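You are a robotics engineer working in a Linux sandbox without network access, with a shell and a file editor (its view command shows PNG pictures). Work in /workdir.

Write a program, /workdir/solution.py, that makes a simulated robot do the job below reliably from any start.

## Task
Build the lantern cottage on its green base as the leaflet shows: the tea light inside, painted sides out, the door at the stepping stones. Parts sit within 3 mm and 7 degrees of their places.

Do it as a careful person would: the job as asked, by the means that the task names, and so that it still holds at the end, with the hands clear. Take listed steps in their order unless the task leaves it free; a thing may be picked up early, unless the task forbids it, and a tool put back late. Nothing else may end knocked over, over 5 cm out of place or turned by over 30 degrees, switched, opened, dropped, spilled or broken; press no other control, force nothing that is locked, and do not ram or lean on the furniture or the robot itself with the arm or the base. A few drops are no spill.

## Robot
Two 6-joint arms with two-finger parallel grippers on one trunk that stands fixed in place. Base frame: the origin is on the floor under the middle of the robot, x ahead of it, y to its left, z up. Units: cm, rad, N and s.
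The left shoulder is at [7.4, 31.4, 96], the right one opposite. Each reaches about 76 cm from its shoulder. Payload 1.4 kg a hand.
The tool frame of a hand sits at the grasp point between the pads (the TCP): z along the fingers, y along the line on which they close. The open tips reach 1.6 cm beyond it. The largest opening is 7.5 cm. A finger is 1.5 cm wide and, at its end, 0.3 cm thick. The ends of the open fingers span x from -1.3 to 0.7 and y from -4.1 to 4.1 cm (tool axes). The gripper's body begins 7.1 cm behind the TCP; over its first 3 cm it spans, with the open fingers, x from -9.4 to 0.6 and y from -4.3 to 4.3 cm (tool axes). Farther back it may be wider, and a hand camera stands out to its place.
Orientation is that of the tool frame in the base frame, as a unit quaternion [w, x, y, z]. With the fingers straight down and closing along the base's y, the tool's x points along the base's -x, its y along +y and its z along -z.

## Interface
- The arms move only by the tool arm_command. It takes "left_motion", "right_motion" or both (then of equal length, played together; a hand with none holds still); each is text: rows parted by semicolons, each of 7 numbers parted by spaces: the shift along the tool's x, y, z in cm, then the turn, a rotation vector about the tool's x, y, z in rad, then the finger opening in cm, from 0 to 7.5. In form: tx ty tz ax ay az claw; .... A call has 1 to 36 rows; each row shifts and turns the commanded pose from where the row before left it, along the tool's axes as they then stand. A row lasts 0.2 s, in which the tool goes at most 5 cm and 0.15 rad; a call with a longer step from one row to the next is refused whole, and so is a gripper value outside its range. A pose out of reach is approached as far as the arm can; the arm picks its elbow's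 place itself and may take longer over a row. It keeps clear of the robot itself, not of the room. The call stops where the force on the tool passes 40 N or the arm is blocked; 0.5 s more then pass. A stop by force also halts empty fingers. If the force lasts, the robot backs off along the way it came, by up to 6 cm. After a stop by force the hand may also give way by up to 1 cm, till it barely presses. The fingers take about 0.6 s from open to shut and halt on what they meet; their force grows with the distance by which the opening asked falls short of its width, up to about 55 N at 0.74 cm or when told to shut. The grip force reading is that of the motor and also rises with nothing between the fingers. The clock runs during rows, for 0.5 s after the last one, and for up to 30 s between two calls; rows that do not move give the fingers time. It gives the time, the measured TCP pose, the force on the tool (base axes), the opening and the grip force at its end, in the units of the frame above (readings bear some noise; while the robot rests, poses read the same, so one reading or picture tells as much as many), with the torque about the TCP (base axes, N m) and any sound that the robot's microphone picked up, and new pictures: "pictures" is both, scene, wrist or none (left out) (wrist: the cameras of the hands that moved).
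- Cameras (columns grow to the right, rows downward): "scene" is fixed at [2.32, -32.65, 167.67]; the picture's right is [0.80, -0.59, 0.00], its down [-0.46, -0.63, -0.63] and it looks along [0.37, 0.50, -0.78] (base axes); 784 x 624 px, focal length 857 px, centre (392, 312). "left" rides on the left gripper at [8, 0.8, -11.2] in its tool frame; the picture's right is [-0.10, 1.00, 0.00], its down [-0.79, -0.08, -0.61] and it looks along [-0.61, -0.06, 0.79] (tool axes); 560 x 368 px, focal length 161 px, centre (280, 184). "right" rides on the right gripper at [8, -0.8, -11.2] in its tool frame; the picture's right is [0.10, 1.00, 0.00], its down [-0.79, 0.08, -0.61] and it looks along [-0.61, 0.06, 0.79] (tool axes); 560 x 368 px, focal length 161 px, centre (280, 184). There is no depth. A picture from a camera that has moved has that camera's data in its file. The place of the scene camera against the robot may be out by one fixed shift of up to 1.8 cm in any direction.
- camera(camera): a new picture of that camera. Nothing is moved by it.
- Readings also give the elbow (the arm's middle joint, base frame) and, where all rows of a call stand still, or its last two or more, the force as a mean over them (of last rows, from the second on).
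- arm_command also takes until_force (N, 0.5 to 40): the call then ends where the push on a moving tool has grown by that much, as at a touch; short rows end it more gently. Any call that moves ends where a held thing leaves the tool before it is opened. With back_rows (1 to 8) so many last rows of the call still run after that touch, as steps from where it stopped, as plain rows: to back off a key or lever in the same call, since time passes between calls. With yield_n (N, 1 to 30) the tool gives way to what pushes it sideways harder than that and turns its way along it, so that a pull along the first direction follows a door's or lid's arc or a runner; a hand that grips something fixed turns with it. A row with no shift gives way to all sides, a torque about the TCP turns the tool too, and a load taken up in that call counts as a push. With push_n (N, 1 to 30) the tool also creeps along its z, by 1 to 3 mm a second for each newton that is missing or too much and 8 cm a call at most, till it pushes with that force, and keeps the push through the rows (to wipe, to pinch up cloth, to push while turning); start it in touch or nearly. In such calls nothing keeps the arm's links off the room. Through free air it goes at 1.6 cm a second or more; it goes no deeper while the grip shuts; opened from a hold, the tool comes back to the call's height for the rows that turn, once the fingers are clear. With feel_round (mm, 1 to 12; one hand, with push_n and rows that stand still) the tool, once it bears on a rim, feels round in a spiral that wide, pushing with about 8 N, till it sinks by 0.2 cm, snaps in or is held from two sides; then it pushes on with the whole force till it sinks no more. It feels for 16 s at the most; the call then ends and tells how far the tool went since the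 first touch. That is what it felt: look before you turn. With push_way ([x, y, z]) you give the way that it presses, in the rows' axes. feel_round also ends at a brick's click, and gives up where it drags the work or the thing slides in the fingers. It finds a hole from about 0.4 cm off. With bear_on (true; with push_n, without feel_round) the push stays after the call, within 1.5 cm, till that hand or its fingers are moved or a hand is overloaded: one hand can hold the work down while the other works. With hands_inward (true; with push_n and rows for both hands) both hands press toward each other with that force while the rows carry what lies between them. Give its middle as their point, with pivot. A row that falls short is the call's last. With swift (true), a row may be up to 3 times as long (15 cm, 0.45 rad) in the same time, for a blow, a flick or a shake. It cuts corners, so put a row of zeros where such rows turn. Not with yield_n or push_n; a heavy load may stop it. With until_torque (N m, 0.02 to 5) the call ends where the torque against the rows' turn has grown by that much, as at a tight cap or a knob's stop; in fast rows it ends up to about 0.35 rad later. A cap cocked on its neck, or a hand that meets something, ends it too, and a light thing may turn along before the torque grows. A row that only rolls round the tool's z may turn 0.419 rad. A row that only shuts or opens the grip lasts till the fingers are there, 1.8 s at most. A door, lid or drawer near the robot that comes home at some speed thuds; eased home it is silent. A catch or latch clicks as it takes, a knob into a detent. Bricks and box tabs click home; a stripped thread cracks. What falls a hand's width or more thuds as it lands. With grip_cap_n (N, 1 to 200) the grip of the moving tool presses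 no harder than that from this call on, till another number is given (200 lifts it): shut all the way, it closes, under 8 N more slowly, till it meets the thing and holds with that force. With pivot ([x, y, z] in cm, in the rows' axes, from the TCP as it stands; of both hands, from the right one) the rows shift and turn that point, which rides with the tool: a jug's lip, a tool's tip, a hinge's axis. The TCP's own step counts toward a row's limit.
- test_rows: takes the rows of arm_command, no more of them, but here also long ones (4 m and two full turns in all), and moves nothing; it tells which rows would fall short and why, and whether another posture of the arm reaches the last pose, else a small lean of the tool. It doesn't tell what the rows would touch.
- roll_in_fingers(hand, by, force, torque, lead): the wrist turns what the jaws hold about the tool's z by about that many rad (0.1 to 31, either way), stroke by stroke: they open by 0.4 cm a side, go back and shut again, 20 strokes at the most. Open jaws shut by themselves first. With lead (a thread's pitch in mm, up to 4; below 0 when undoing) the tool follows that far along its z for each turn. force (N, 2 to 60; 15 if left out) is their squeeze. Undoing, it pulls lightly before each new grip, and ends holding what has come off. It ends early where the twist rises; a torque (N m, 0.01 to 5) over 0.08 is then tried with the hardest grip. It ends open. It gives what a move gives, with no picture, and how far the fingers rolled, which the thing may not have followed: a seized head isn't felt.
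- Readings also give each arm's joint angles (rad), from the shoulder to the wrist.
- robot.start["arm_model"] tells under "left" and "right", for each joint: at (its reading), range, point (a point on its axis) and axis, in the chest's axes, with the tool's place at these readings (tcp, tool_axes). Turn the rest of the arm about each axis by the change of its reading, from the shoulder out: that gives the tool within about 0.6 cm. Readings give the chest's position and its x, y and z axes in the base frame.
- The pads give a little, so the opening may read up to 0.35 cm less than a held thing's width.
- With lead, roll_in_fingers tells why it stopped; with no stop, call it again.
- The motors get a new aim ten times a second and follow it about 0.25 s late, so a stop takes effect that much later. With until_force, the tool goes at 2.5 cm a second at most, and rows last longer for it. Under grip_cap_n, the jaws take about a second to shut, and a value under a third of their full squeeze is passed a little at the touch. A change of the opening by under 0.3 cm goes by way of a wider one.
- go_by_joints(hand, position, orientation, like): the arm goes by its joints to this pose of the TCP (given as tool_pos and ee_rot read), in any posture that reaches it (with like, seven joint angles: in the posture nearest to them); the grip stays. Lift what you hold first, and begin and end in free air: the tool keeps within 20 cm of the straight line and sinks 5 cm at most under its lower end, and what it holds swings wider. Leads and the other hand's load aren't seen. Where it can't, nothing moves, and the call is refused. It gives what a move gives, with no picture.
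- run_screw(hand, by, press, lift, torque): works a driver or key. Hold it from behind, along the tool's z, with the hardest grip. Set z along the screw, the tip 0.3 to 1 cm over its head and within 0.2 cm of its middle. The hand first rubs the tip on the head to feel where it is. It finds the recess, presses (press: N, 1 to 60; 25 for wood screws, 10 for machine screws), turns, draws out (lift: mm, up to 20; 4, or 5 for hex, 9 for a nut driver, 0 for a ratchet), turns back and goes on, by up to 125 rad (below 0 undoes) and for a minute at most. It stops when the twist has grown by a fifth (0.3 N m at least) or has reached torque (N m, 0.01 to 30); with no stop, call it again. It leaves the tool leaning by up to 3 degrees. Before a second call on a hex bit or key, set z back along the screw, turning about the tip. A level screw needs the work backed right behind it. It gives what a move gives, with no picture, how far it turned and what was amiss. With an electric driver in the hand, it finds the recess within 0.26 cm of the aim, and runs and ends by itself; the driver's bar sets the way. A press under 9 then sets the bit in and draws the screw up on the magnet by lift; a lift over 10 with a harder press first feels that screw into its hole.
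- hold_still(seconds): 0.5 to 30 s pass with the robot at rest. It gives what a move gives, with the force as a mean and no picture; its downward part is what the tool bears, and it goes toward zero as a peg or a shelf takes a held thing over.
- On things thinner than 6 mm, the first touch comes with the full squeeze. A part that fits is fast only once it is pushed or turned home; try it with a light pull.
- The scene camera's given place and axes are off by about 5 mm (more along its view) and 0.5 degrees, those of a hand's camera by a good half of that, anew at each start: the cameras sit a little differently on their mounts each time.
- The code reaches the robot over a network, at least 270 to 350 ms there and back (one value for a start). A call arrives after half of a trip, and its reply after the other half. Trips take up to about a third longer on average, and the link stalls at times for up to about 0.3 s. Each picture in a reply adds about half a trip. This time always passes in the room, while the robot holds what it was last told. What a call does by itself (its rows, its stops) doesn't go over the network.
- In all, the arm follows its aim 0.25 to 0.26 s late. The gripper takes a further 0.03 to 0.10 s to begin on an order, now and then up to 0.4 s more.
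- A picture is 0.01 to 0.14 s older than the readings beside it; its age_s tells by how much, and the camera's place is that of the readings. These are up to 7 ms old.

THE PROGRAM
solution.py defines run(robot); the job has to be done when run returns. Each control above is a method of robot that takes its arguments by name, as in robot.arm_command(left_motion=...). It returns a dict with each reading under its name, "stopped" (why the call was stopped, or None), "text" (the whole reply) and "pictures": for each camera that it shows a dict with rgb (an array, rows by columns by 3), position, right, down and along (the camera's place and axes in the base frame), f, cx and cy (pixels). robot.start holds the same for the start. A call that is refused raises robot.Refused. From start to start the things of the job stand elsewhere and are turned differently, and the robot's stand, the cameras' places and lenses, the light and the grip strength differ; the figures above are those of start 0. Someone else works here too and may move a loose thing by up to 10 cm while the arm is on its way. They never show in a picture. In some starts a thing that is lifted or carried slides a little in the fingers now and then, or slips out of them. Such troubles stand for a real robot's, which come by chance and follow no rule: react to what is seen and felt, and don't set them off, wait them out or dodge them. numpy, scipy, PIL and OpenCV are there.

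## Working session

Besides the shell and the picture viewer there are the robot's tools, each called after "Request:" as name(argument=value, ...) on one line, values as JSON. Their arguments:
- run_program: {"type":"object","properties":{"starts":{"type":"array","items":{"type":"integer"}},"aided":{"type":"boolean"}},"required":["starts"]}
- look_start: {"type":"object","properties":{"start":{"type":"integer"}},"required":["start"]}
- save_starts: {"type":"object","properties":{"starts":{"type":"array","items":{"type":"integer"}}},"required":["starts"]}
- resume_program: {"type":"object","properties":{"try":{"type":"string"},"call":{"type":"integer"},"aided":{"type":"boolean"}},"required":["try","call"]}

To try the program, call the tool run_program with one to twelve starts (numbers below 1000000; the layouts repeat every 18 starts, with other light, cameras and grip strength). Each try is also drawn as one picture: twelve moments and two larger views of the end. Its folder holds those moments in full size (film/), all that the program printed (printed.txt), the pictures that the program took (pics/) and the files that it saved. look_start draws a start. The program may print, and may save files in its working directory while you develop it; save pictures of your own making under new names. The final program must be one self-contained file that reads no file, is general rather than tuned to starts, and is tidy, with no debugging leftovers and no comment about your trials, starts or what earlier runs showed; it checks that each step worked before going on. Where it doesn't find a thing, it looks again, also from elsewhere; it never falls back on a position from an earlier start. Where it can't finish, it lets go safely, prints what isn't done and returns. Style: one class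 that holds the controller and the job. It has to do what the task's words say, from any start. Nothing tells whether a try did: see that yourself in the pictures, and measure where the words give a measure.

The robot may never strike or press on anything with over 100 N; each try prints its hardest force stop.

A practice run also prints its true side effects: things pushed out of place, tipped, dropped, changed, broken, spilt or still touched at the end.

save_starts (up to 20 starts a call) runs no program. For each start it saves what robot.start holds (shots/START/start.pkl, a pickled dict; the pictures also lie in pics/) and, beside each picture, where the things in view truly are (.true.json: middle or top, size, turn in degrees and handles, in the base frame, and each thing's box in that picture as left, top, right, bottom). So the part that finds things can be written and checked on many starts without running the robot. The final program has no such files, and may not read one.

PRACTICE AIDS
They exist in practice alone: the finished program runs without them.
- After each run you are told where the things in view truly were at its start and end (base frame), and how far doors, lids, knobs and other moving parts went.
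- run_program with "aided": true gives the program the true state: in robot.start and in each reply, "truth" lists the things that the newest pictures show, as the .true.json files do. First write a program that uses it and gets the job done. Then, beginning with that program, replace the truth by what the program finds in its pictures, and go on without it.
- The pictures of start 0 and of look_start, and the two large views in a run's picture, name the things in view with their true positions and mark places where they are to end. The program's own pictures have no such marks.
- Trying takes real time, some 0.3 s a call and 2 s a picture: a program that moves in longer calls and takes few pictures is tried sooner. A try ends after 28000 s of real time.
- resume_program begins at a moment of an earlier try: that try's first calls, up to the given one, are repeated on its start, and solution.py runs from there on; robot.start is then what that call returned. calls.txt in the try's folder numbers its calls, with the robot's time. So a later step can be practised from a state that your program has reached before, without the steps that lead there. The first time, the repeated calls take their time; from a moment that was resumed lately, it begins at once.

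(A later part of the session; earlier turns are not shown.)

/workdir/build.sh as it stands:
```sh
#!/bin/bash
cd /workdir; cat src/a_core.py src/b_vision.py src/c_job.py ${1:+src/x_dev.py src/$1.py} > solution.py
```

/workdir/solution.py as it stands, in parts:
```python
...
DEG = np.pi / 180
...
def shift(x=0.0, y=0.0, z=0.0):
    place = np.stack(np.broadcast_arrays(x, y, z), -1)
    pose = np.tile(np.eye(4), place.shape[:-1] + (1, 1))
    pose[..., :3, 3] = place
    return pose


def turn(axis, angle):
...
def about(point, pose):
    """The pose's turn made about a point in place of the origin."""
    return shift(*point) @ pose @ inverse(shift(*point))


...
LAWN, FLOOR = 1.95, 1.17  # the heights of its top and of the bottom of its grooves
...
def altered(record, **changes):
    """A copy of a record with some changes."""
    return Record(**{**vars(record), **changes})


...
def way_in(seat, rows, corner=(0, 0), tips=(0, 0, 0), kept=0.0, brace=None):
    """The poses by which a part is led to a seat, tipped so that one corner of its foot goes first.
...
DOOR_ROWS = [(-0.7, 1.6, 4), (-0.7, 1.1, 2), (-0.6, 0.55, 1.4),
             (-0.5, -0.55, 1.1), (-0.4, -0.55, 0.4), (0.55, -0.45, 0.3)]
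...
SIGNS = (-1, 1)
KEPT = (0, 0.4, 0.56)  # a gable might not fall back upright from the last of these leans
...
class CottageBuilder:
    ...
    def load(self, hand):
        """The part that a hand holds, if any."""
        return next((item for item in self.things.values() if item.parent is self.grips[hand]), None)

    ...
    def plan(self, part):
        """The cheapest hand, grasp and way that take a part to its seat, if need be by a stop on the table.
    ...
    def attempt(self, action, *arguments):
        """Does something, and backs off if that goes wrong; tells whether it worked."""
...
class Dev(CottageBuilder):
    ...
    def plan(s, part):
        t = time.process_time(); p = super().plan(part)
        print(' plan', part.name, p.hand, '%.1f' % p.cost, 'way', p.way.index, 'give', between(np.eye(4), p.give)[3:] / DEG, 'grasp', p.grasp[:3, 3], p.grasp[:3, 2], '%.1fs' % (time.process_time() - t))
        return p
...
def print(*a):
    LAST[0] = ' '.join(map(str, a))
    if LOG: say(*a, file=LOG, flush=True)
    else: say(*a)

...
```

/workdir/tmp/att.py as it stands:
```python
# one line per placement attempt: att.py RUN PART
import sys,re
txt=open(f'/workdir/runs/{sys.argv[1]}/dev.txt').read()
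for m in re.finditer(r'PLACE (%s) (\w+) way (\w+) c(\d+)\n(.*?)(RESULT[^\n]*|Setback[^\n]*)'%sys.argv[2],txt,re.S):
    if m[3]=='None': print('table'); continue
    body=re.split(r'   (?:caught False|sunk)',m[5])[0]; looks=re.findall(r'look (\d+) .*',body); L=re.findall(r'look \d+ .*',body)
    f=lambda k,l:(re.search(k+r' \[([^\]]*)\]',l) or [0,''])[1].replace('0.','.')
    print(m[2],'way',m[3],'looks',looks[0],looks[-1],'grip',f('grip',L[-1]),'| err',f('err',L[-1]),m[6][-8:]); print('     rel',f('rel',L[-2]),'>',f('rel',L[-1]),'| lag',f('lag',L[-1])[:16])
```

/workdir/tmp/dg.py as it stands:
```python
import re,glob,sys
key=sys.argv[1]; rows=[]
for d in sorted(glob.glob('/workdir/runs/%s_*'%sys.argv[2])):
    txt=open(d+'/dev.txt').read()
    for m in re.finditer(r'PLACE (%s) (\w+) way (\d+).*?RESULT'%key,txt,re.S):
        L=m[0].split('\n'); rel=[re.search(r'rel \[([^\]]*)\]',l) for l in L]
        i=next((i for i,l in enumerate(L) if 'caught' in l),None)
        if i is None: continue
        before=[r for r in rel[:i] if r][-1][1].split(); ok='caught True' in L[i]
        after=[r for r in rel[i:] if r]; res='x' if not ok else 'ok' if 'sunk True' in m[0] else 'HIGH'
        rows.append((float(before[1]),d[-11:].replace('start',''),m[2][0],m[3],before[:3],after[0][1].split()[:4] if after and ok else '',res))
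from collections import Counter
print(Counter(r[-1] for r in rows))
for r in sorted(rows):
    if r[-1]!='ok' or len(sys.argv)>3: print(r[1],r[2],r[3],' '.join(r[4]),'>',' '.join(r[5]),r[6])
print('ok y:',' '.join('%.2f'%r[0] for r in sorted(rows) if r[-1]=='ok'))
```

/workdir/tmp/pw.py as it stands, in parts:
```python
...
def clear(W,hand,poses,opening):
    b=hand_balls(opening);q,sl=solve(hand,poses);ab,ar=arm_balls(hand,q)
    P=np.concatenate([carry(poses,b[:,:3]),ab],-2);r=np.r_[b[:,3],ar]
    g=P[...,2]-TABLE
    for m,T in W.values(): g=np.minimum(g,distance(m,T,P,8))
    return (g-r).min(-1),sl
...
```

View /workdir/runs/018_start54/film.png

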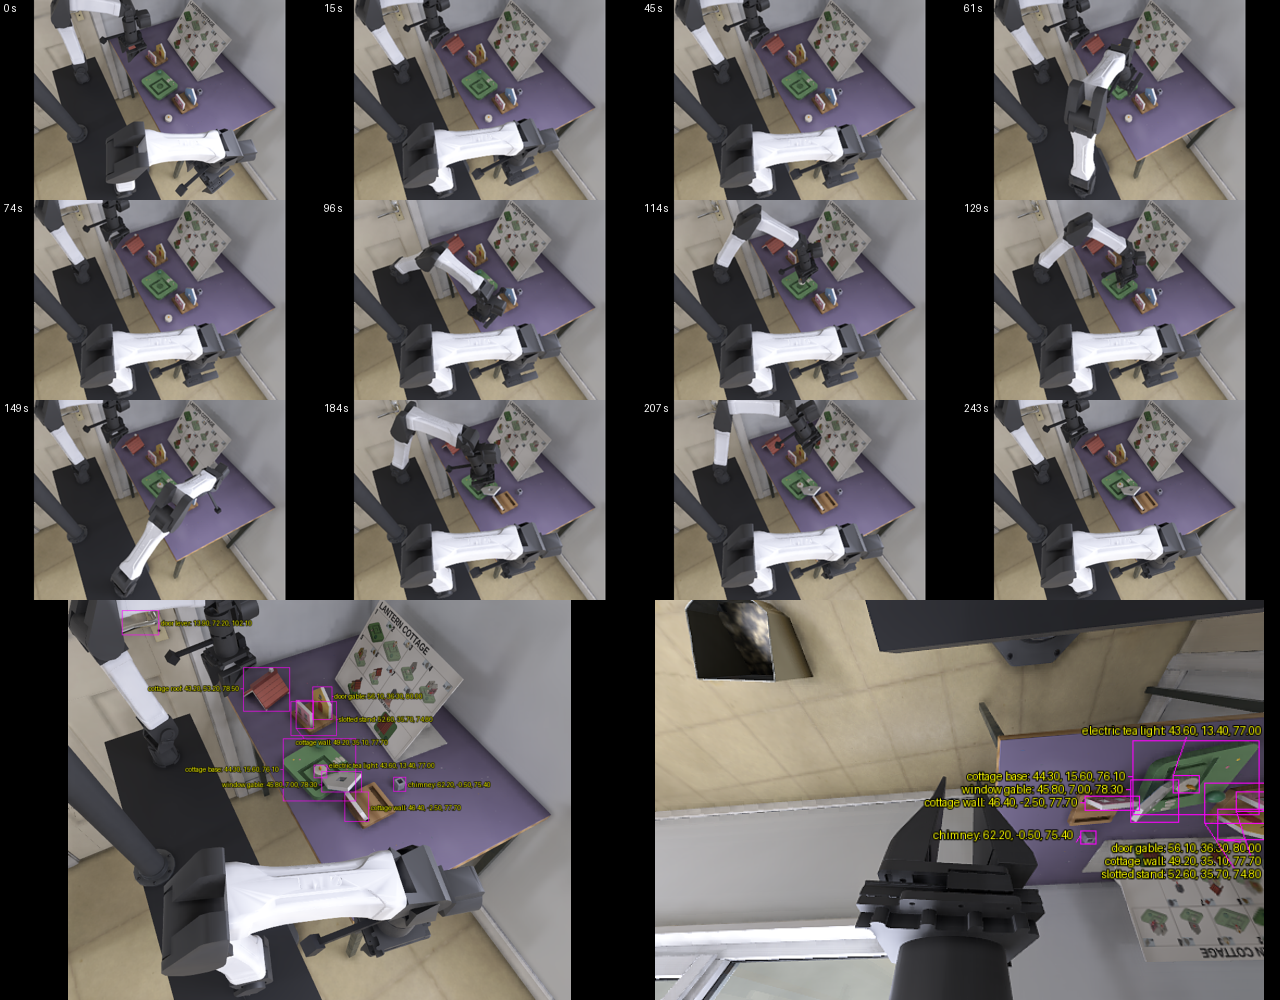

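Request:
run_program(starts=[73,69,59,70,77,78,79,80,81,82,83,84], aided=true)

```text
start 73: the program ran to its end; ended at 607 s after 282 calls; force stops 0; side effects: none; picture: runs/021_start73/film.png
truly, at the start (base frame, cm): cottage base middle [54.1, 2.1, 76.1], turned -102.0 degrees; door gable middle [55.2, 22.0, 80.0], turned -111.0 degrees; cottage wall middle [48.7, 24.5, 77.7], turned -111.0 degrees; window gable middle [61.8, -19.2, 80.0], turned -97.0 degrees; cottage wall middle [54.8, -18.3, 77.7], turned -97.0 degrees; cottage roof middle [50.2, 44.4, 78.5], turned -68.0 degrees; chimney middle [40.2, -0.8, 75.4], turned -42.0 degrees; electric tea light middle [44.0, -17.3, 75.8], turned -74.0 degrees; slotted stand middle [52.0, 23.3, 74.8], turned -111.0 degrees; slotted stand middle [58.3, -18.7, 74.8], turned -97.0 degrees
truly, at the end (base frame, cm): cottage base middle [54.1, 2.1, 76.1], turned -102.0 degrees; door gable middle [51.4, 4.7, 80.5], turned -102.0 degrees; cottage wall middle [54.9, 0.1, 78.2], turned -12.0 degrees; window gable middle [60.0, 2.8, 80.5], turned 77.0 degrees; cottage roof middle [55.6, 3.8, 84.3], turned -103.0 degrees; chimney middle [59.1, 3.0, 89.1], turned -12.0 degrees; slotted stand middle [51.7, 23.4, 74.8], turned -111.0 degrees; slotted stand middle [58.0, -18.7, 74.8], turned -97.0 degrees
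truly, parts that move: door lever turns from 0 (shut) to 40 (open) degrees: -0 at the start, -0 to -0 on the way, -0 at the end
The cottage is built. TL high x high T ok | WG T ok | FW ok | SW ~ ok | DG ok | R ~ ok | C ok wall 1079 cpu 119

start 69: the program ran to its end; ended at 591 s after 276 calls; force stops 0; side effects: none; picture: runs/021_start69/film.png
truly, at the start (base frame, cm): cottage base middle [43.6, -5.8, 76.1], turned 89.0 degrees; door gable middle [57.1, 10.8, 80.0], turned -89.0 degrees; cottage wall middle [50.1, 10.7, 77.7], turned -89.0 degrees; window gable middle [56.2, -24.8, 80.0], turned -91.0 degrees; cottage wall middle [49.2, -24.6, 77.7], turned -91.0 degrees; cottage roof middle [39.2, 17.6, 78.5], turned -155.0 degrees; chimney middle [38.0, -19.5, 75.4], turned 6.0 degrees; electric tea light middle [31.3, -30.6, 75.8], turned -68.0 degrees; slotted stand middle [52.7, -24.7, 74.8], turned -91.0 degrees; slotted stand middle [53.6, 10.7, 74.8], turned -89.0 degrees
truly, at the end (base frame, cm): cottage base middle [43.6, -5.8, 76.1], turned 89.0 degrees; door gable middle [46.8, -7.8, 80.5], turned 89.0 degrees; cottage wall middle [42.1, -11.6, 78.2], turned -1.0 degrees; window gable middle [37.9, -7.6, 80.5], turned -91.0 degrees; cottage roof middle [42.4, -7.7, 84.3], turned 89.0 degrees; chimney middle [38.8, -7.6, 89.0], turned 0.0 degrees; slotted stand middle [52.5, -24.7, 74.8], turned -92.0 degrees; slotted stand middle [53.2, 10.7, 74.8], turned -90.0 degrees
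truly, parts that move: door lever turns from 0 (shut) to 40 (open) degrees: -0 at the start, -0 to -0 on the way, -0 at the end
The cottage is built. TL ok | WG ok | FW ok | SW ok | DG T high x high T high ok | R ok | C ok wall 1170 cpu 140

start 59: the program ran to its end; ended at 711 s after 321 calls; force stops 0; side effects: none; picture: runs/021_start59/film.png
truly, at the start (base frame, cm): cottage base middle [47.2, 13.5, 76.1], turned 91.0 degrees; door gable middle [52.0, 35.6, 80.0], turned -69.0 degrees; cottage wall middle [45.5, 33.1, 77.7], turned -69.0 degrees; window gable middle [59.5, -5.5, 80.0], turned -109.0 degrees; cottage wall middle [52.9, -3.2, 77.7], turned -109.0 degrees; cottage roof middle [46.0, 54.8, 78.5], turned -96.0 degrees; chimney middle [40.7, -21.4, 75.4], turned -129.0 degrees; electric tea light middle [44.2, -7.7, 75.8], turned 155.0 degrees; slotted stand middle [48.7, 34.3, 74.8], turned -69.0 degrees; leaflet middle [69.7, 27.5, 87.3], turned -91.0 degrees; slotted stand middle [56.2, -4.3, 74.8], turned -109.0 degrees
truly, at the end (base frame, cm): cottage base middle [47.2, 13.5, 76.1], turned 91.0 degrees; door gable middle [50.5, 11.5, 80.5], turned 91.0 degrees; cottage wall middle [45.9, 15.3, 78.2], turned -180.0 degrees; window gable middle [41.6, 11.5, 80.5], turned -90.0 degrees; cottage wall middle [45.9, 7.8, 78.2], turned 0.0 degrees; cottage roof middle [46.1, 11.5, 84.3], turned 90.0 degrees; chimney middle [42.5, 11.5, 89.0], turned 3.0 degrees; electric tea light middle [46.1, 11.6, 77.0], turned 5.0 degrees; slotted stand middle [48.6, 34.3, 74.8], turned -69.0 degrees
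truly, parts that move: door lever turns from 0 (shut) to 40 (open) degrees: -0 at the start, -0 to -0 on the way, -0 at the end
The cottage is built. ! the tea light is not where it was. | TL ok | WG ok | SW x ok | FW x x x T ok | DG high T high ok | R T ok | C ok wall 1329 cpu 148

start 70: the program ran to its end; ended at 468 s after 215 calls; force stops 0; side effects: none; picture: runs/021_start70/film.png
truly, at the start (base frame, cm): cottage base middle [48.6, 5.3, 76.1], turned -23.0 degrees; door gable middle [55.3, 27.0, 80.0], turned -95.0 degrees; cottage wall middle [48.4, 27.6, 77.7], turned -95.0 degrees; window gable middle [56.4, -17.2, 80.0], turned -118.0 degrees; cottage wall middle [50.2, -13.9, 77.7], turned -118.0 degrees; cottage roof middle [38.6, 42.7, 78.5], turned -36.0 degrees; chimney middle [40.6, -11.3, 75.4], turned 26.0 degrees; electric tea light middle [31.9, -2.6, 75.8], turned -119.0 degrees; slotted stand middle [53.3, -15.5, 74.8], turned -118.0 degrees; slotted stand middle [51.8, 27.3, 74.8], turned -95.0 degrees; leaflet middle [73.0, 9.5, 87.3], turned -92.0 degrees
truly, at the end (base frame, cm): cottage base middle [48.6, 5.3, 76.1], turned -23.0 degrees; door gable middle [45.5, 3.1, 80.5], turned -23.0 degrees; window gable middle [49.1, 11.3, 80.5], turned 157.0 degrees; cottage wall middle [43.8, 8.8, 78.2], turned -113.0 degrees; cottage roof middle [47.3, 7.1, 84.3], turned -23.0 degrees; chimney middle [48.6, 10.4, 89.0], turned 67.0 degrees; slotted stand middle [51.8, 27.3, 74.8], turned -94.0 degrees; slotted stand middle [52.9, -15.6, 74.8], turned -118.0 degrees
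truly, parts that move: door lever turns from 0 (shut) to 40 (open) degrees: -0 at the start, -0 to -0 on the way, -0 at the end
The cottage is built. TL ok | WG high ok | FW ok | SW x ok | DG ok | R ok | C ok wall 903 cpu 105

start 77: the program ran to its end; ended at 491 s after 220 calls; force stops 0; side effects: none; picture: runs/021_start77/film.png
truly, at the start (base frame, cm): cottage base middle [47.2, 13.5, 76.1], turned 91.0 degrees; door gable middle [52.0, 35.6, 80.0], turned -69.0 degrees; cottage wall middle [45.5, 33.1, 77.7], turned -69.0 degrees; window gable middle [59.5, -5.5, 80.0], turned -109.0 degrees; cottage wall middle [52.9, -3.2, 77.7], turned -109.0 degrees; cottage roof middle [46.0, 54.8, 78.5], turned -96.0 degrees; chimney middle [40.7, -21.4, 75.4], turned -129.0 degrees; electric tea light middle [44.2, -7.7, 75.8], turned 155.0 degrees; slotted stand middle [48.7, 34.3, 74.8], turned -69.0 degrees; slotted stand middle [56.2, -4.3, 74.8], turned -109.0 degrees; leaflet middle [69.7, 27.5, 87.3], turned -91.0 degrees
truly, at the end (base frame, cm): cottage base middle [47.2, 13.5, 76.1], turned 91.0 degrees; door gable middle [50.4, 11.6, 80.5], turned 91.0 degrees; window gable middle [41.6, 11.5, 80.5], turned -90.0 degrees; cottage wall middle [45.9, 7.7, 78.2], turned 0.0 degrees; cottage roof middle [46.0, 11.5, 84.3], turned 90.0 degrees; chimney middle [42.4, 11.5, 89.0], turned 3.0 degrees; electric tea light middle [46.1, 11.6, 77.0], turned -177.0 degrees; slotted stand middle [48.9, 34.4, 74.8], turned -69.0 degrees; door lever middle [8.9, 72.2, 102.1], turned to -0.0 degrees (shut 0.0, open 40.0)
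truly, parts that move: door lever turns from 0 (shut) to 40 (open) degrees: -0 at the start, -0 to -0 on the way, -0 at the end
The cottage is built. TL ok | WG ok | SW ~ ok | FW ~ ok | DG T ok | R T ok | C ok wall 924 cpu 112

start 78: the program ran to its end; ended at 592 s after 261 calls; force stops 0; side effects: none; picture: runs/021_start78/film.png
truly, at the start (base frame, cm): cottage base middle [55.7, 7.6, 76.1], turned -8.0 degrees; door gable middle [57.3, 26.4, 80.0], turned -86.0 degrees; cottage wall middle [50.3, 26.0, 77.7], turned -86.0 degrees; window gable middle [59.1, -10.9, 80.0], turned -87.0 degrees; cottage wall middle [52.1, -11.2, 77.7], turned -87.0 degrees; cottage roof middle [45.9, 45.7, 78.5], turned -146.0 degrees; chimney middle [54.6, -21.8, 75.4], turned -105.0 degrees; electric tea light middle [38.7, -8.5, 75.8], turned 24.0 degrees; door lever middle [13.9, 62.2, 102.1], turned to -0.0 degrees (shut 0.0, open 40.0); slotted stand middle [53.8, 26.2, 74.8], turned -86.0 degrees; door middle [-15.0, 62.2, 99.9], turned to 0.0 degrees (shut 0.0, open 100.0)
truly, at the end (base frame, cm): cottage base middle [55.7, 7.6, 76.1], turned -8.0 degrees; door gable middle [53.3, 4.7, 80.5], turned -9.0 degrees; window gable middle [54.6, 13.4, 80.5], turned 172.0 degrees; cottage wall middle [50.1, 9.7, 78.2], turned -98.0 degrees; cottage roof middle [53.9, 9.0, 84.3], turned -8.0 degrees; chimney middle [54.5, 12.5, 89.0], turned -8.0 degrees; door lever middle [13.9, 62.2, 102.1], turned to -0.0 degrees (shut 0.0, open 40.0); slotted stand middle [53.7, 26.2, 74.8], turned -86.0 degrees
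truly, parts that move: door lever turns from 0 (shut) to 40 (open) degrees: -0 at the start, -0 to -0 on the way, -0 at the end; door turns from 0 (shut) to 100 (open) degrees: 0 at the start, 0 to 0 on the way, 0 at the end
The cottage is built. C T ok | ! the tea light is not where it was. | TL ok | WG ok | FW ok | SW ok | DG high x high T ok | R ok wall 1091 cpu 130

start 79: the program ran to its end; ended at 508 s after 216 calls; force stops 0; side effects: none; picture: runs/021_start79/film.png
truly, at the start (base frame, cm): cottage base middle [49.2, 4.1, 76.1], turned 91.0 degrees; door gable middle [51.7, 23.2, 80.0], turned -89.0 degrees; cottage wall middle [44.7, 23.1, 77.7], turned -89.0 degrees; window gable middle [54.8, -16.4, 80.0], turned -100.0 degrees; cottage wall middle [47.9, -15.2, 77.7], turned -100.0 degrees; cottage roof middle [37.2, 39.8, 78.5], turned 138.0 degrees; chimney middle [48.9, -30.6, 75.4], turned -91.0 degrees; electric tea light middle [34.4, -9.9, 75.8], turned -36.0 degrees; slotted stand middle [51.3, -15.8, 74.8], turned -100.0 degrees; leaflet middle [71.4, -5.5, 87.3], turned -84.0 degrees; slotted stand middle [48.2, 23.1, 74.8], turned -89.0 degrees
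truly, at the end (base frame, cm): cottage base middle [49.2, 4.1, 76.1], turned 91.0 degrees; door gable middle [52.5, 2.1, 80.5], turned 90.0 degrees; cottage wall middle [47.9, -1.8, 78.2], turned 1.0 degrees; window gable middle [43.6, 2.0, 80.5], turned -90.0 degrees; cottage roof middle [48.1, 2.1, 84.3], turned 90.0 degrees; chimney middle [44.6, 2.1, 89.0], turned 1.0 degrees; slotted stand middle [48.2, 23.1, 74.8], turned -89.0 degrees; slotted stand middle [51.3, -15.8, 74.8], turned -100.0 degrees
truly, parts that move: door lever turns from 0 (shut) to 40 (open) degrees: -0 at the start, -0 to -0 on the way, -0 at the end
The cottage is built. TL ok | WG ok | SW ok | FW ok | DG T high ok | R ok | C ok wall 950 cpu 120

start 80: the program ran to its end; ended at 606 s after 267 calls; force stops 0; side effects: none; picture: runs/021_start80/film.png
truly, at the start (base frame, cm): cottage base middle [47.6, 10.0, 76.1], turned -171.0 degrees; door gable middle [59.8, 31.6, 80.0], turned -88.0 degrees; cottage wall middle [52.8, 31.3, 77.7], turned -88.0 degrees; window gable middle [53.0, -8.3, 80.0], turned -96.0 degrees; cottage wall middle [46.1, -7.6, 77.7], turned -96.0 degrees; cottage roof middle [42.3, 36.6, 78.5], turned 14.0 degrees; chimney middle [60.6, 5.5, 75.4], turned 121.0 degrees; electric tea light middle [36.3, -7.0, 75.8], turned 100.0 degrees; slotted stand middle [56.3, 31.4, 74.8], turned -88.0 degrees; slotted stand middle [49.5, -8.0, 74.8], turned -96.0 degrees; leaflet middle [75.4, 6.5, 87.3], turned -94.0 degrees
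truly, at the end (base frame, cm): cottage base middle [47.6, 10.0, 76.1], turned -171.0 degrees; door gable middle [49.2, 13.4, 80.5], turned -171.0 degrees; cottage wall middle [53.5, 9.6, 78.2], turned 99.0 degrees; window gable middle [50.5, 4.7, 80.5], turned 9.0 degrees; cottage wall middle [46.0, 8.4, 78.2], turned -81.0 degrees; cottage roof middle [49.8, 9.2, 84.3], turned -171.0 degrees; chimney middle [50.4, 5.7, 89.1], turned 9.0 degrees; slotted stand middle [56.0, 31.4, 74.8], turned -88.0 degrees; slotted stand middle [49.3, -7.8, 74.8], turned -95.0 degrees
truly, parts that move: door lever turns from 0 (shut) to 40 (open) degrees: -0 at the start, -0 to -0 on the way, -0 at the end
The cottage is built. C T ok | TL high ok | WG ok | SW ~ ok | FW ok | DG ~ ok | R high high high ~ T ~ ok wall 1117 cpu 138

start 81: the program ran to its end; ended at 483 s after 233 calls; force stops 0; side effects: none; picture: runs/021_start81/film.png
truly, at the start (base frame, cm): cottage base middle [53.0, 2.0, 76.1], turned -87.0 degrees; door gable middle [62.2, 26.3, 80.0], turned -71.0 degrees; cottage wall middle [55.6, 24.0, 77.7], turned -71.0 degrees; window gable middle [55.8, -17.0, 80.0], turned -79.0 degrees; cottage wall middle [48.9, -18.3, 77.7], turned -79.0 degrees; cottage roof middle [43.0, 28.6, 78.5], turned 164.0 degrees; chimney middle [36.5, -7.5, 75.4], turned 118.0 degrees; electric tea light middle [64.2, -29.7, 75.8], turned -64.0 degrees; slotted stand middle [58.9, 25.2, 74.8], turned -71.0 degrees; slotted stand middle [52.3, -17.6, 74.8], turned -79.0 degrees
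truly, at the end (base frame, cm): cottage base middle [53.1, 1.9, 76.1], turned -87.0 degrees; door gable middle [49.8, 3.8, 80.5], turned -88.0 degrees; cottage wall middle [54.4, 0.2, 78.2], turned 3.0 degrees; window gable middle [58.6, 4.1, 80.5], turned 93.0 degrees; cottage roof middle [54.1, 4.0, 84.3], turned -88.0 degrees; chimney middle [57.7, 4.0, 89.1], turned -178.0 degrees; slotted stand middle [52.2, -17.7, 74.8], turned -79.0 degrees; slotted stand middle [58.5, 25.1, 74.8], turned -71.0 degrees
truly, parts that move: door lever turns from 0 (shut) to 40 (open) degrees: -0 at the start, -0 to -0 on the way, -0 at the end
The cottage is built. TL ok | WG T x ok | SW ok | FW ok | DG ok | R ok | C ok wall 940 cpu 111

start 82: the program ran to its end; ended at 647 s after 297 calls; force stops 0; side effects: none; picture: runs/021_start82/film.png
truly, at the start (base frame, cm): cottage base middle [45.4, 2.5, 76.1], turned 100.0 degrees; door gable middle [55.3, 21.4, 80.0], turned -83.0 degrees; cottage wall middle [48.3, 20.6, 77.7], turned -83.0 degrees; window gable middle [53.7, -20.4, 80.0], turned -84.0 degrees; cottage wall middle [46.7, -21.1, 77.7], turned -84.0 degrees; cottage roof middle [41.9, 37.8, 78.5], turned -62.0 degrees; chimney middle [57.5, -10.0, 75.4], turned 174.0 degrees; electric tea light middle [37.2, -19.4, 75.8], turned 150.0 degrees; slotted stand middle [51.8, 21.0, 74.8], turned -83.0 degrees; slotted stand middle [50.2, -20.7, 74.8], turned -84.0 degrees
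truly, at the end (base frame, cm): cottage base middle [45.4, 2.4, 76.1], turned 100.0 degrees; door gable middle [48.8, 1.1, 80.5], turned 100.0 degrees; window gable middle [40.1, -0.4, 80.5], turned -80.0 degrees; cottage wall middle [45.1, -3.5, 78.2], turned 10.0 degrees; cottage roof middle [44.5, 0.3, 84.3], turned 100.0 degrees; chimney middle [40.9, -0.3, 89.0], turned -170.0 degrees; slotted stand middle [50.1, -20.7, 74.8], turned -84.0 degrees; slotted stand middle [51.7, 21.0, 74.8], turned -84.0 degrees
truly, parts that move: door lever turns from 0 (shut) to 40 (open) degrees: -0 at the start, -0 to -0 on the way, -0 at the end
The cottage is built. TL ok | WG ~ ok | FW ok | SW ok | DG T high high x T ok | ! the door gable slid down as it was lifted. | R T ok | C ok wall 1171 cpu 135

start 83: the program ran to its end; ended at 404 s after 171 calls; force stops 0; side effects: none; picture: runs/021_start83/film.png
truly, at the start (base frame, cm): cottage base middle [48.2, 17.7, 76.1], turned -85.0 degrees; door gable middle [53.5, 34.9, 80.0], turned -102.0 degrees; cottage wall middle [46.7, 36.4, 77.7], turned -102.0 degrees; window gable middle [52.9, -3.1, 80.0], turned -106.0 degrees; cottage wall middle [46.2, -1.2, 77.7], turned -106.0 degrees; cottage roof middle [32.6, 37.1, 78.5], turned -15.0 degrees; chimney middle [36.4, 2.1, 75.4], turned -142.0 degrees; electric tea light middle [27.5, 22.4, 75.8], turned -146.0 degrees; slotted stand middle [49.5, -2.2, 74.8], turned -106.0 degrees; slotted stand middle [50.1, 35.6, 74.8], turned -102.0 degrees; leaflet middle [70.4, 20.7, 87.3], turned -94.0 degrees
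truly, at the end (base frame, cm): cottage base middle [48.2, 17.7, 76.1], turned -85.0 degrees; door gable middle [44.8, 19.5, 80.5], turned -85.0 degrees; window gable middle [53.7, 20.2, 80.5], turned 95.0 degrees; cottage wall middle [49.7, 16.0, 78.2], turned 5.0 degrees; cottage roof middle [49.1, 19.8, 84.3], turned -85.0 degrees; chimney middle [52.7, 20.0, 89.0], turned -175.0 degrees; slotted stand middle [49.9, 35.6, 74.8], turned -102.0 degrees
The cottage is built. TL ok | WG ok | FW ok | SW ok | DG ok | R ok | C ok wall 757 cpu 94

start 84: the program ran to its end; ended at 414 s after 184 calls; force stops 0; side effects: none; picture: runs/021_start84/film.png
truly, at the start (base frame, cm): cottage base middle [43.5, 14.9, 76.1], turned 178.0 degrees; door gable middle [55.8, 35.4, 80.0], turned -70.0 degrees; cottage wall middle [49.2, 33.0, 77.7], turned -70.0 degrees; window gable middle [54.0, -11.5, 80.0], turned -83.0 degrees; cottage wall middle [47.1, -12.4, 77.7], turned -83.0 degrees; cottage roof middle [44.5, 52.9, 78.5], turned -105.0 degrees; chimney middle [34.9, 1.3, 75.4], turned 60.0 degrees; electric tea light middle [39.1, -8.6, 75.8], turned 16.0 degrees; slotted stand middle [52.5, 34.2, 74.8], turned -70.0 degrees; slotted stand middle [50.5, -12.0, 74.8], turned -83.0 degrees
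truly, at the end (base frame, cm): cottage base middle [43.5, 14.9, 76.1], turned 178.0 degrees; door gable middle [45.6, 18.0, 80.5], turned 178.0 degrees; window gable middle [45.3, 9.2, 80.5], turned -2.0 degrees; cottage wall middle [41.6, 13.6, 78.2], turned -92.0 degrees; cottage roof middle [45.5, 13.7, 84.3], turned 178.0 degrees; chimney middle [45.4, 10.1, 89.1], turned -1.0 degrees; slotted stand middle [52.2, 34.1, 74.8], turned -70.0 degrees; slotted stand middle [49.8, -11.7, 74.8], turned -83.0 degrees
The cottage is built. ! the tea light is not where it was. | TL ok | WG ok | SW ok | FW ok | DG ok | R ok | C ok wall 771 cpu 89
```

```bash
cd /workdir; python3 tmp/endcheck.py 021; python3 tmp/dg.py "door gable" 021 all
```

```text
021_start59 7 base moved 0.0 max 0.24 2 wall-1 0.24 1
021_start69 7 base moved 0.0 max 0.21 1 wall-1 0.21 0
021_start70 7 base moved 0.0 max 0.18 0
021_start73 7 base moved 0.0 max 0.14 1
021_start77 7 base moved 0.0 max 0.21 2 wall-1 0.21 1
021_start78 7 base moved 0.0 max 0.15 1
021_start79 7 base moved 0.0 max 0.23 1 wall-1 0.23 0
021_start80 7 base moved 0.0 max 0.17 0
021_start81 7 base moved 0.1 max 0.18 1
021_start82 7 base moved 0.1 max 0.20 0 wind 0.20 0
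021_start83 7 base moved 0.0 max 0.16 0
021_start84 7 base moved 0.0 max 0.18 1
Counter({'ok': 12, 'HIGH': 10, 'x': 3})
021_79 l 2 0.21 -0.00 0.35 > 0.18 -0.07 0.12 0.27 ok
021_59 l 2 0.03 0.06 0.60 > -0.00 0.01 0.01 0.45 ok
021_79 l 0 0.44 0.08 0.61 > 0.78 -0.02 0.66 -0.71 HIGH
021_80 l 0 0.01 0.09 0.38 > 0.04 -0.03 0.01 0.55 ok
021_73 l 1 0.01 0.11 0.15 > 0.02 0.10 0.01 4.19 ok
021_81 l 0 0.02 0.11 0.15 > 0.04 0.06 0.20 0.36 ok
021_82 l 2 0.01 0.11 0.55 > -0.18 -0.52 0.80 -0.79 HIGH
021_78 l 2 0.00 0.12 0.36 > 0.06 0.04 0.01 0.61 ok
021_82 l 0 0.66 0.12 0.75 >  x
021_83 l 0 0.03 0.12 0.16 > 0.07 0.01 0.03 0.47 ok
021_69 l 2 0.02 0.13 0.59 > 0.05 -0.77 0.86 -0.77 HIGH
021_59 l 0 0.16 0.14 0.66 > 0.80 -0.01 0.74 0.34 HIGH
021_59 l 2 0.03 0.15 0.37 > 0.37 -0.55 0.72 -0.33 HIGH
021_84 l 0 0.02 0.15 0.40 > 0.03 -0.00 -0.04 0.86 ok
021_69 l 2 0.03 0.16 0.60 > 0.09 -0.62 0.86 -1.13 HIGH
021_77 l 2 0.01 0.16 0.44 > 0.03 0.04 -0.07 0.71 ok
021_70 l 0 0.05 0.17 0.43 > -0.04 -0.04 -0.04 0.73 ok
021_82 l 2 0.03 0.18 0.53 > 0.20 -0.17 0.79 -0.02 HIGH
021_82 l 3 0.04 0.18 0.56 > 0.05 0.01 0.02 4.42 ok
021_78 l 0 0.02 0.19 0.44 > -0.09 -0.30 0.78 -0.30 HIGH
021_78 l 0 0.03 0.20 0.48 > -0.11 -0.44 0.77 -0.57 HIGH
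021_69 l 0 0.50 0.21 0.70 >  x
021_78 l 2 0.59 0.22 0.89 >  x
021_69 r 3 0.12 0.27 0.47 > 0.15 0.12 -0.03 3.80 ok
021_69 r 1 -0.06 0.30 0.49 > 0.09 -0.25 0.72 3.77 HIGH
ok y: -0.00 0.06 0.09 0.11 0.11 0.12 0.12 0.15 0.16 0.17 0.18 0.27
```

```bash
cd /workdir && for r in 021_start78 021_start82; do echo == $r; grep -n "PLACE door gable" runs/$r/dev.txt; done; python3 tmp/att.py 021_start78 "door gable" | head -60
```

```text
== 021_start78
131:PLACE door gable left way 0 c140
145:PLACE door gable left way 2 c157
155:PLACE door gable left way 0 c168
168:PLACE door gable left way None c182
185:PLACE door gable left way 2 c202
== 021_start82
109:PLACE door gable left way None c115
135:PLACE door gable left way 2 c149
148:PLACE door gable left way 2 c164
161:PLACE door gable left way 0 c178
172:PLACE door gable left way None c191
189:PLACE door gable left way 3 c212
left way 0 looks 60 65 grip -.14 -.02 -.30 -.17 .22 -.03 | err -.05 .01 .09 -.07 ble held
     rel .03 .20 .48 9.12 -4.00 .16 > -.11 -.44 .77 -.57 -.66 -.12 | lag -.22 .15 -1.13 .
left way 2 looks 67 70 grip -.14 -.02 -.30 -.10 .19 -.08 | err .18 .30 .20 -.34 ble held
     rel -.72 -.55 1.28 1.21 3.90 -.48 > .59 .22 .89 9.49 3.30 -.10 | lag -.00 .15 -.51 .3
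left way 0 looks 72 76 grip -.14 -.01 -.30 -.11 .26 -.03 | err .01 .02 .16 -.06 ble held
     rel .02 .19 .44 9.20 -4.25 .36 > -.09 -.30 .78 -.30 -.80 -.28 | lag -.13 .11 -1.15 .
table
left way 2 looks 87 91 grip -.12 -.01 -.12 -.07 .08 -.02 | err .05 .03 .04 .00 e seated
     rel .00 .12 .36 9.54 4.15 -.66 > .06 .04 .01 .61 -.29 .02 | lag .07 .08 -.50 -.4
```

```bash
cd /workdir && python3 tmp/v.py 021_start78 60 76 rls | cut -c1-200; python3 tmp/v.py 021_start69 59 66 rlsp | cut -c1-200
```

```text
 60 c143 s[.18 .16 -.34 -0.0 0.1 -0.3] r[-.75 -1.1 3.5 9.8 -3.3 -0.6] l[.06 -.19 .21 -0.2 -0.2 0.2]
 61 c145 s[.03 .12 .00 -0.0 -0.0 0.2] r[-.65 -.94 2.0 10.2 -3.1 0.6] l[.04 .06 .05 -0.3 -0.3 0.2]
 62 c147 s[-.05 -.11 -.08 -0.0 0.1 -0.2] r[-.33 -.85 1.1 10.0 -3.0 0.1] l[.14 .07 .24 -0.0 -0.4 -0.3]
 63 c149 s[.00 .01 .00 -0.0 0.0 0.0] r[-.55 -.43 1.3 10.4 -3.3 0.5] l[.03 -.07 .15 -0.5 -0.1 -0.2]
 64 c151 s[.07 .09 -.06 0.0 0.0 0.1] r[.03 .20 .48 9.1 -4.0 0.2] l[-.28 .39 -.30 0.9 0.3 0.1]
   caught True looks 1
 65 c154 s[-.08 -.11 -.00 0.0 -0.1 -0.1] r[-.11 -.44 .77 -0.6 -0.7 -0.1] l[-.22 .15 -1.1 0.7 0.6 -0.1]
   sunk False
 66 c157 s[-.02 .03 -.16 0.1 -0.1 0.1] r[-.24 -.48 4.8 -0.7 -0.7 0.1] l[-.11 .01 -.28 -0.0 -0.0 -0.1]
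RESULT DG held
PLACE DG left way 2 c157
 67 c159 s[-.01 .00 .25 -0.1 -0.1 -0.1] r[-.38 -1.8 4.7 9.6 2.6 -0.4] l[-.24 .21 -.39 0.6 0.6 0.1]
 68 c161 s[-.01 -.02 .07 -0.0 0.1 -0.0] r[-.86 -1.2 1.6 10.0 4.0 -0.6] l[.11 .04 .46 -0.1 -0.3 0.1]
 69 c163 s[-.01 .00 -.05 -0.0 0.0 -0.0] r[-.72 -.55 1.3 10.2 3.9 -0.5] l[.06 .02 .05 -0.4 -0.3 0.1]
 70 c165 s[.00 -.01 .08 -0.0 -0.0 0.0] r[.59 .22 .89 9.5 3.3 -0.1] l[-.00 .15 -.51 0.4 0.2 0.0]
   caught False looks 1
 71 c168 s[.01 .04 -.06 0.0 -0.1 0.1] r[.90 .02 5.1 9.1 2.6 0.1] l[-.15 .07 -.42 0.0 0.2 -0.1]
RESULT DG held
PLACE DG left way 0 c168
 72 c170 s[.02 -.03 -.06 0.1 0.1 -0.1] r[-.67 -1.6 3.7 10.3 -3.2 0.2] l[.06 -.06 .28 -0.2 -0.3 -0.0]
 73 c172 s[-.01 -.01 -.04 -0.0 0.0 -0.0] r[-.66 -1.2 2.0 10.0 -3.3 0.1] l[.01 .14 -.05 -0.0 -0.1 0.2]
 74 c174 s[.00 -.00 -.01 0.0 0.0 -0.0] r[-.57 -.50 1.4 10.1 -3.2 0.4] l[-.01 -.05 .06 -0.1 -0.1 -0.0]
 75 c176 s[.07 .10 -.03 0.0 0.0 0.1] r[.02 .19 .44 9.2 -4.2 0.4] l[-.25 .41 -.25 0.7 0.6 -0.1]
   caught True looks 1
 76 c179 s[-.05 -.08 .01 0.0 0.0 -0.1] r[-.09 -.30 .78 -0.3 -0.8 -0.3] l[-.13 .11 -1.1 0.5 0.9 0.1]
   sunk False
 59 c137 s[.20 -.04 -.36 0.3 0.0 0.2] r[-.39 -2.1 3.2 10.6 2.5 -0.1] l[-.04 -.24 .51 -0.9 -0.3 -0.0]
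 60 c139 s[.02 .01 -.10 -0.2 0.3 -0.0] r[-.63 -1.1 1.4 10.8 3.2 -0.5] l[-.04 -.01 .55 -0.5 -0.3 0.1]
 61 c141 s[-.01 -.01 -.00 0.0 0.0 -0.0] r[-.48 -.62 1.2 10.1 3.1 -0.2] l[-.09 -.08 .22 -0.3 -0.1 -0.1]
 62 c143 s[-.08 -.10 .06 0.3 -0.3 -0.1] r[.03 .16 .60 8.6 3.4 -0.6] l[-.29 .22 -.24 0.3 1.1 0.0]
   caught True looks 1
 63 c146 s[.11 .10 .10 0.0 0.0 0.2] r[.09 -.62 .86 -1.1 1.0 0.3] l[-.26 .15 -1.1 1.1 1.1 0.1]
   sunk False
 64 c149 s[-.07 -.00 -.06 -0.1 0.1 -0.1] r[.09 -.44 4.2 -1.4 1.9 0.3] l[.02 -.03 .15 0.2 0.1 0.1]
RESULT DG held
 plan DG left 0.1 way 0 give [0. 0. 0.] grasp [-0.06  0.02  7.26] [-0.87 -0.   -0.49] 0.0s
PLACE DG left way 0 c149
 65 c151 s[-.05 -.02 .05 0.0 -0.2 -0.1] r[-.62 -1.6 4.4 9.9 -3.6 0.3] l[-.11 .02 -.38 -0.0 0.2 -0.0]
 66 c153 s[.08 .07 -.02 -0.1 0.2 0.1] r[-.68 -1.2 2.0 10.3 -3.5 0.2] l[-.02 .17 -.02 -0.1 0.0 0.1]
```

```bash
cd /workdir && sed -n 120,200p src/x_dev.py | cut -c1-240; ls src; head -c 1500 src/e4.py
```

```text
        print('   sunk', bool(ok)); s.tr(part); s.stat(part, 'ok' if ok else 'high'); part.oks = getattr(part, 'oks', 0) + bool(ok)
        if ok: part.failures = 0
        return ok if part.oks >= s.repeats else None
    def aim(s, hand, *a, **k):
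        ok = super().aim(hand, *a, **k)
        if not ok: print('   AIM FAILED'); s.stats.setdefault('!', []).append('aim')
        return ok
    def check_turns(s, part, views, *a):
        old = part.pose; super().check_turns(part, views, *a)
        if old is not part.pose: print('   TURNED', part.name, six(between(old, part.pose)), part.placed); s.stat(part, 'TURN')
    def back_off(s):
        s.stats.setdefault('!', []).append(LAST[0][9:]); super().back_off()


def dev_run(robot):
    global LOG
    LOG = open('dev.txt', 'w'); tap = Tap(robot); t = time.time(); b = Dev(tap)
    try:
        b.build()
    except Exception:
        print(traceback.format_exc()); say(traceback.format_exc()[-300:])
    finally:
        say(LAST[0], ' | '.join(k + ' ' + ' '.join(v) for k, v in b.stats.items())[:500], 'wall %d cpu %d' % (time.time() - t, time.process_time()))
        pickle.dump(tap.log, open('log.pkl', 'wb')); pickle.dump((b.snaps, MODELS), open('snaps.pkl', 'wb'))


LOG = None; LAST = ['']; say = print
def print(*a):
    LAST[0] = ' '.join(map(str, a))
    if LOG: say(*a, file=LOG, flush=True)
    else: say(*a)
a_core.py
b_vision.py
c_job.py
e2.py
e3.py
e4.py
e5.py
e6.py
e7.py
e8.py
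x_dev.py


def run(robot):
    tap = Tap(robot); b = CottageBuilder(tap)
    try:
        b.take(tap.start)
        for k, (x, y, z, yaw, tilt) in enumerate([(32, 22, 98, -.2, .25), (48, 16, 100, -.1, .5), (38, 36, 95, 0, .3)]):
            for h, sd in SIDE.items():
                b.travel(h, pointing(x, y * sd, z, yaw * sd, tilt))
            for h in SIDE: tap.camera(camera=h)
            if k == 0: tap.camera(camera='scene')
    finally:
        pickle.dump(tap.log, open('log.pkl', 'wb'))
```

```bash
cd /workdir && cat > src/e9.py <<'EOF'


def door_way(x, kept, rows, tips, rights):
    seat, corner = shift(0, -4.39, FLOOR), (4.4 * x, -0.6)
    out = np.sign(corner)
    def pose(x, y, z, shares=(1, 1, 1)):
        tilt, lean, twist = np.multiply(tips, shares) * (out[0], -out[1], out.prod()) * DEG
        return seat @ shift(*out * (x, y), z) @ about((*corner, 0), turn("z", twist) @ turn("y", tilt) @ turn("x", lean))
    way = way_in(seat, rows, corner, tips, kept)
    if rights: way.righting = np.array([pose(a, b, c, (0, 1, 1) if k < len(rights) - 1 else (0, kept, 0)) for k, (a, b, c) in enumerate(rights)])
    return way

HEAD = DOOR_ROWS[:4]
VARIANTS = {
    'A': (DOOR_ROWS, (3.5, 10, 0), None),
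    'B': (HEAD + [(-0.4, -0.5, 0.35), (0.4, -0.3, 0.3), (0.55, 0.55, 0.3)], (3.5, 10, 0.8), None),
    'D': (HEAD + [(-0.4, -0.5, 0.3), (0.4, -0.3, 0.25), (0.55, 0.55, 0.25)], (3.5, 14, 0.8), None),
    'C': (HEAD + [(-0.4, -0.55, 0.3), (0.55, -0.45, 0.25)], (3.5, 14, 0), [(.5, -.4, .3), (.5, .55, .25), (.5, .55, .1), (.33, .33, 0)]),
}
class Done(Exception): pass
class Exp(Dev):
    def place(s, part, plan):
        if part.name != 'door gable' or not plan.way.carrier: return super().place(part, plan)
        x, kept = list(product(SIGNS, KEPT[:2]))[plan.way.index]
        s.repeats = 99; names = list(VARIANTS); k0 = int(s.reply['time_s'] * 10) % len(names); s.stats.clear(); res = {n: [] for n in names}
        for k in range(3 * len(names)):
            n = names[(k + k0) % len(names)]; print('VARIANT', n)
            way = altered(door_way(x, kept, *VARIANTS[n]), carrier=plan.way.carrier, index=plan.way.index)
            s.stats['DG'] = []
            if not s.load(plan.hand): break
            s.attempt(super().place, part, altered(plan, way=way))
            res[n].append(''.join(s.stats['DG']) or '-')
        s.stats.clear(); s.stats.update(res); print('done')
        raise Done
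    def build(s):
        try: super().build()
        except Done: pass
Dev = Exp
run = dev_run
EOF
./build.sh e9 && python3 -c "
import solution as S
for n,v in S.VARIANTS.items(): w=S.door_way(1,0,*v); print(n,w.sides,len(w.catch),len(w.righting))"
```

```text
A [1. 1.] 3 3
B [ 1. -1.] 4 3
D [ 1. -1.] 4 3
C [1. 1.] 3 4
```

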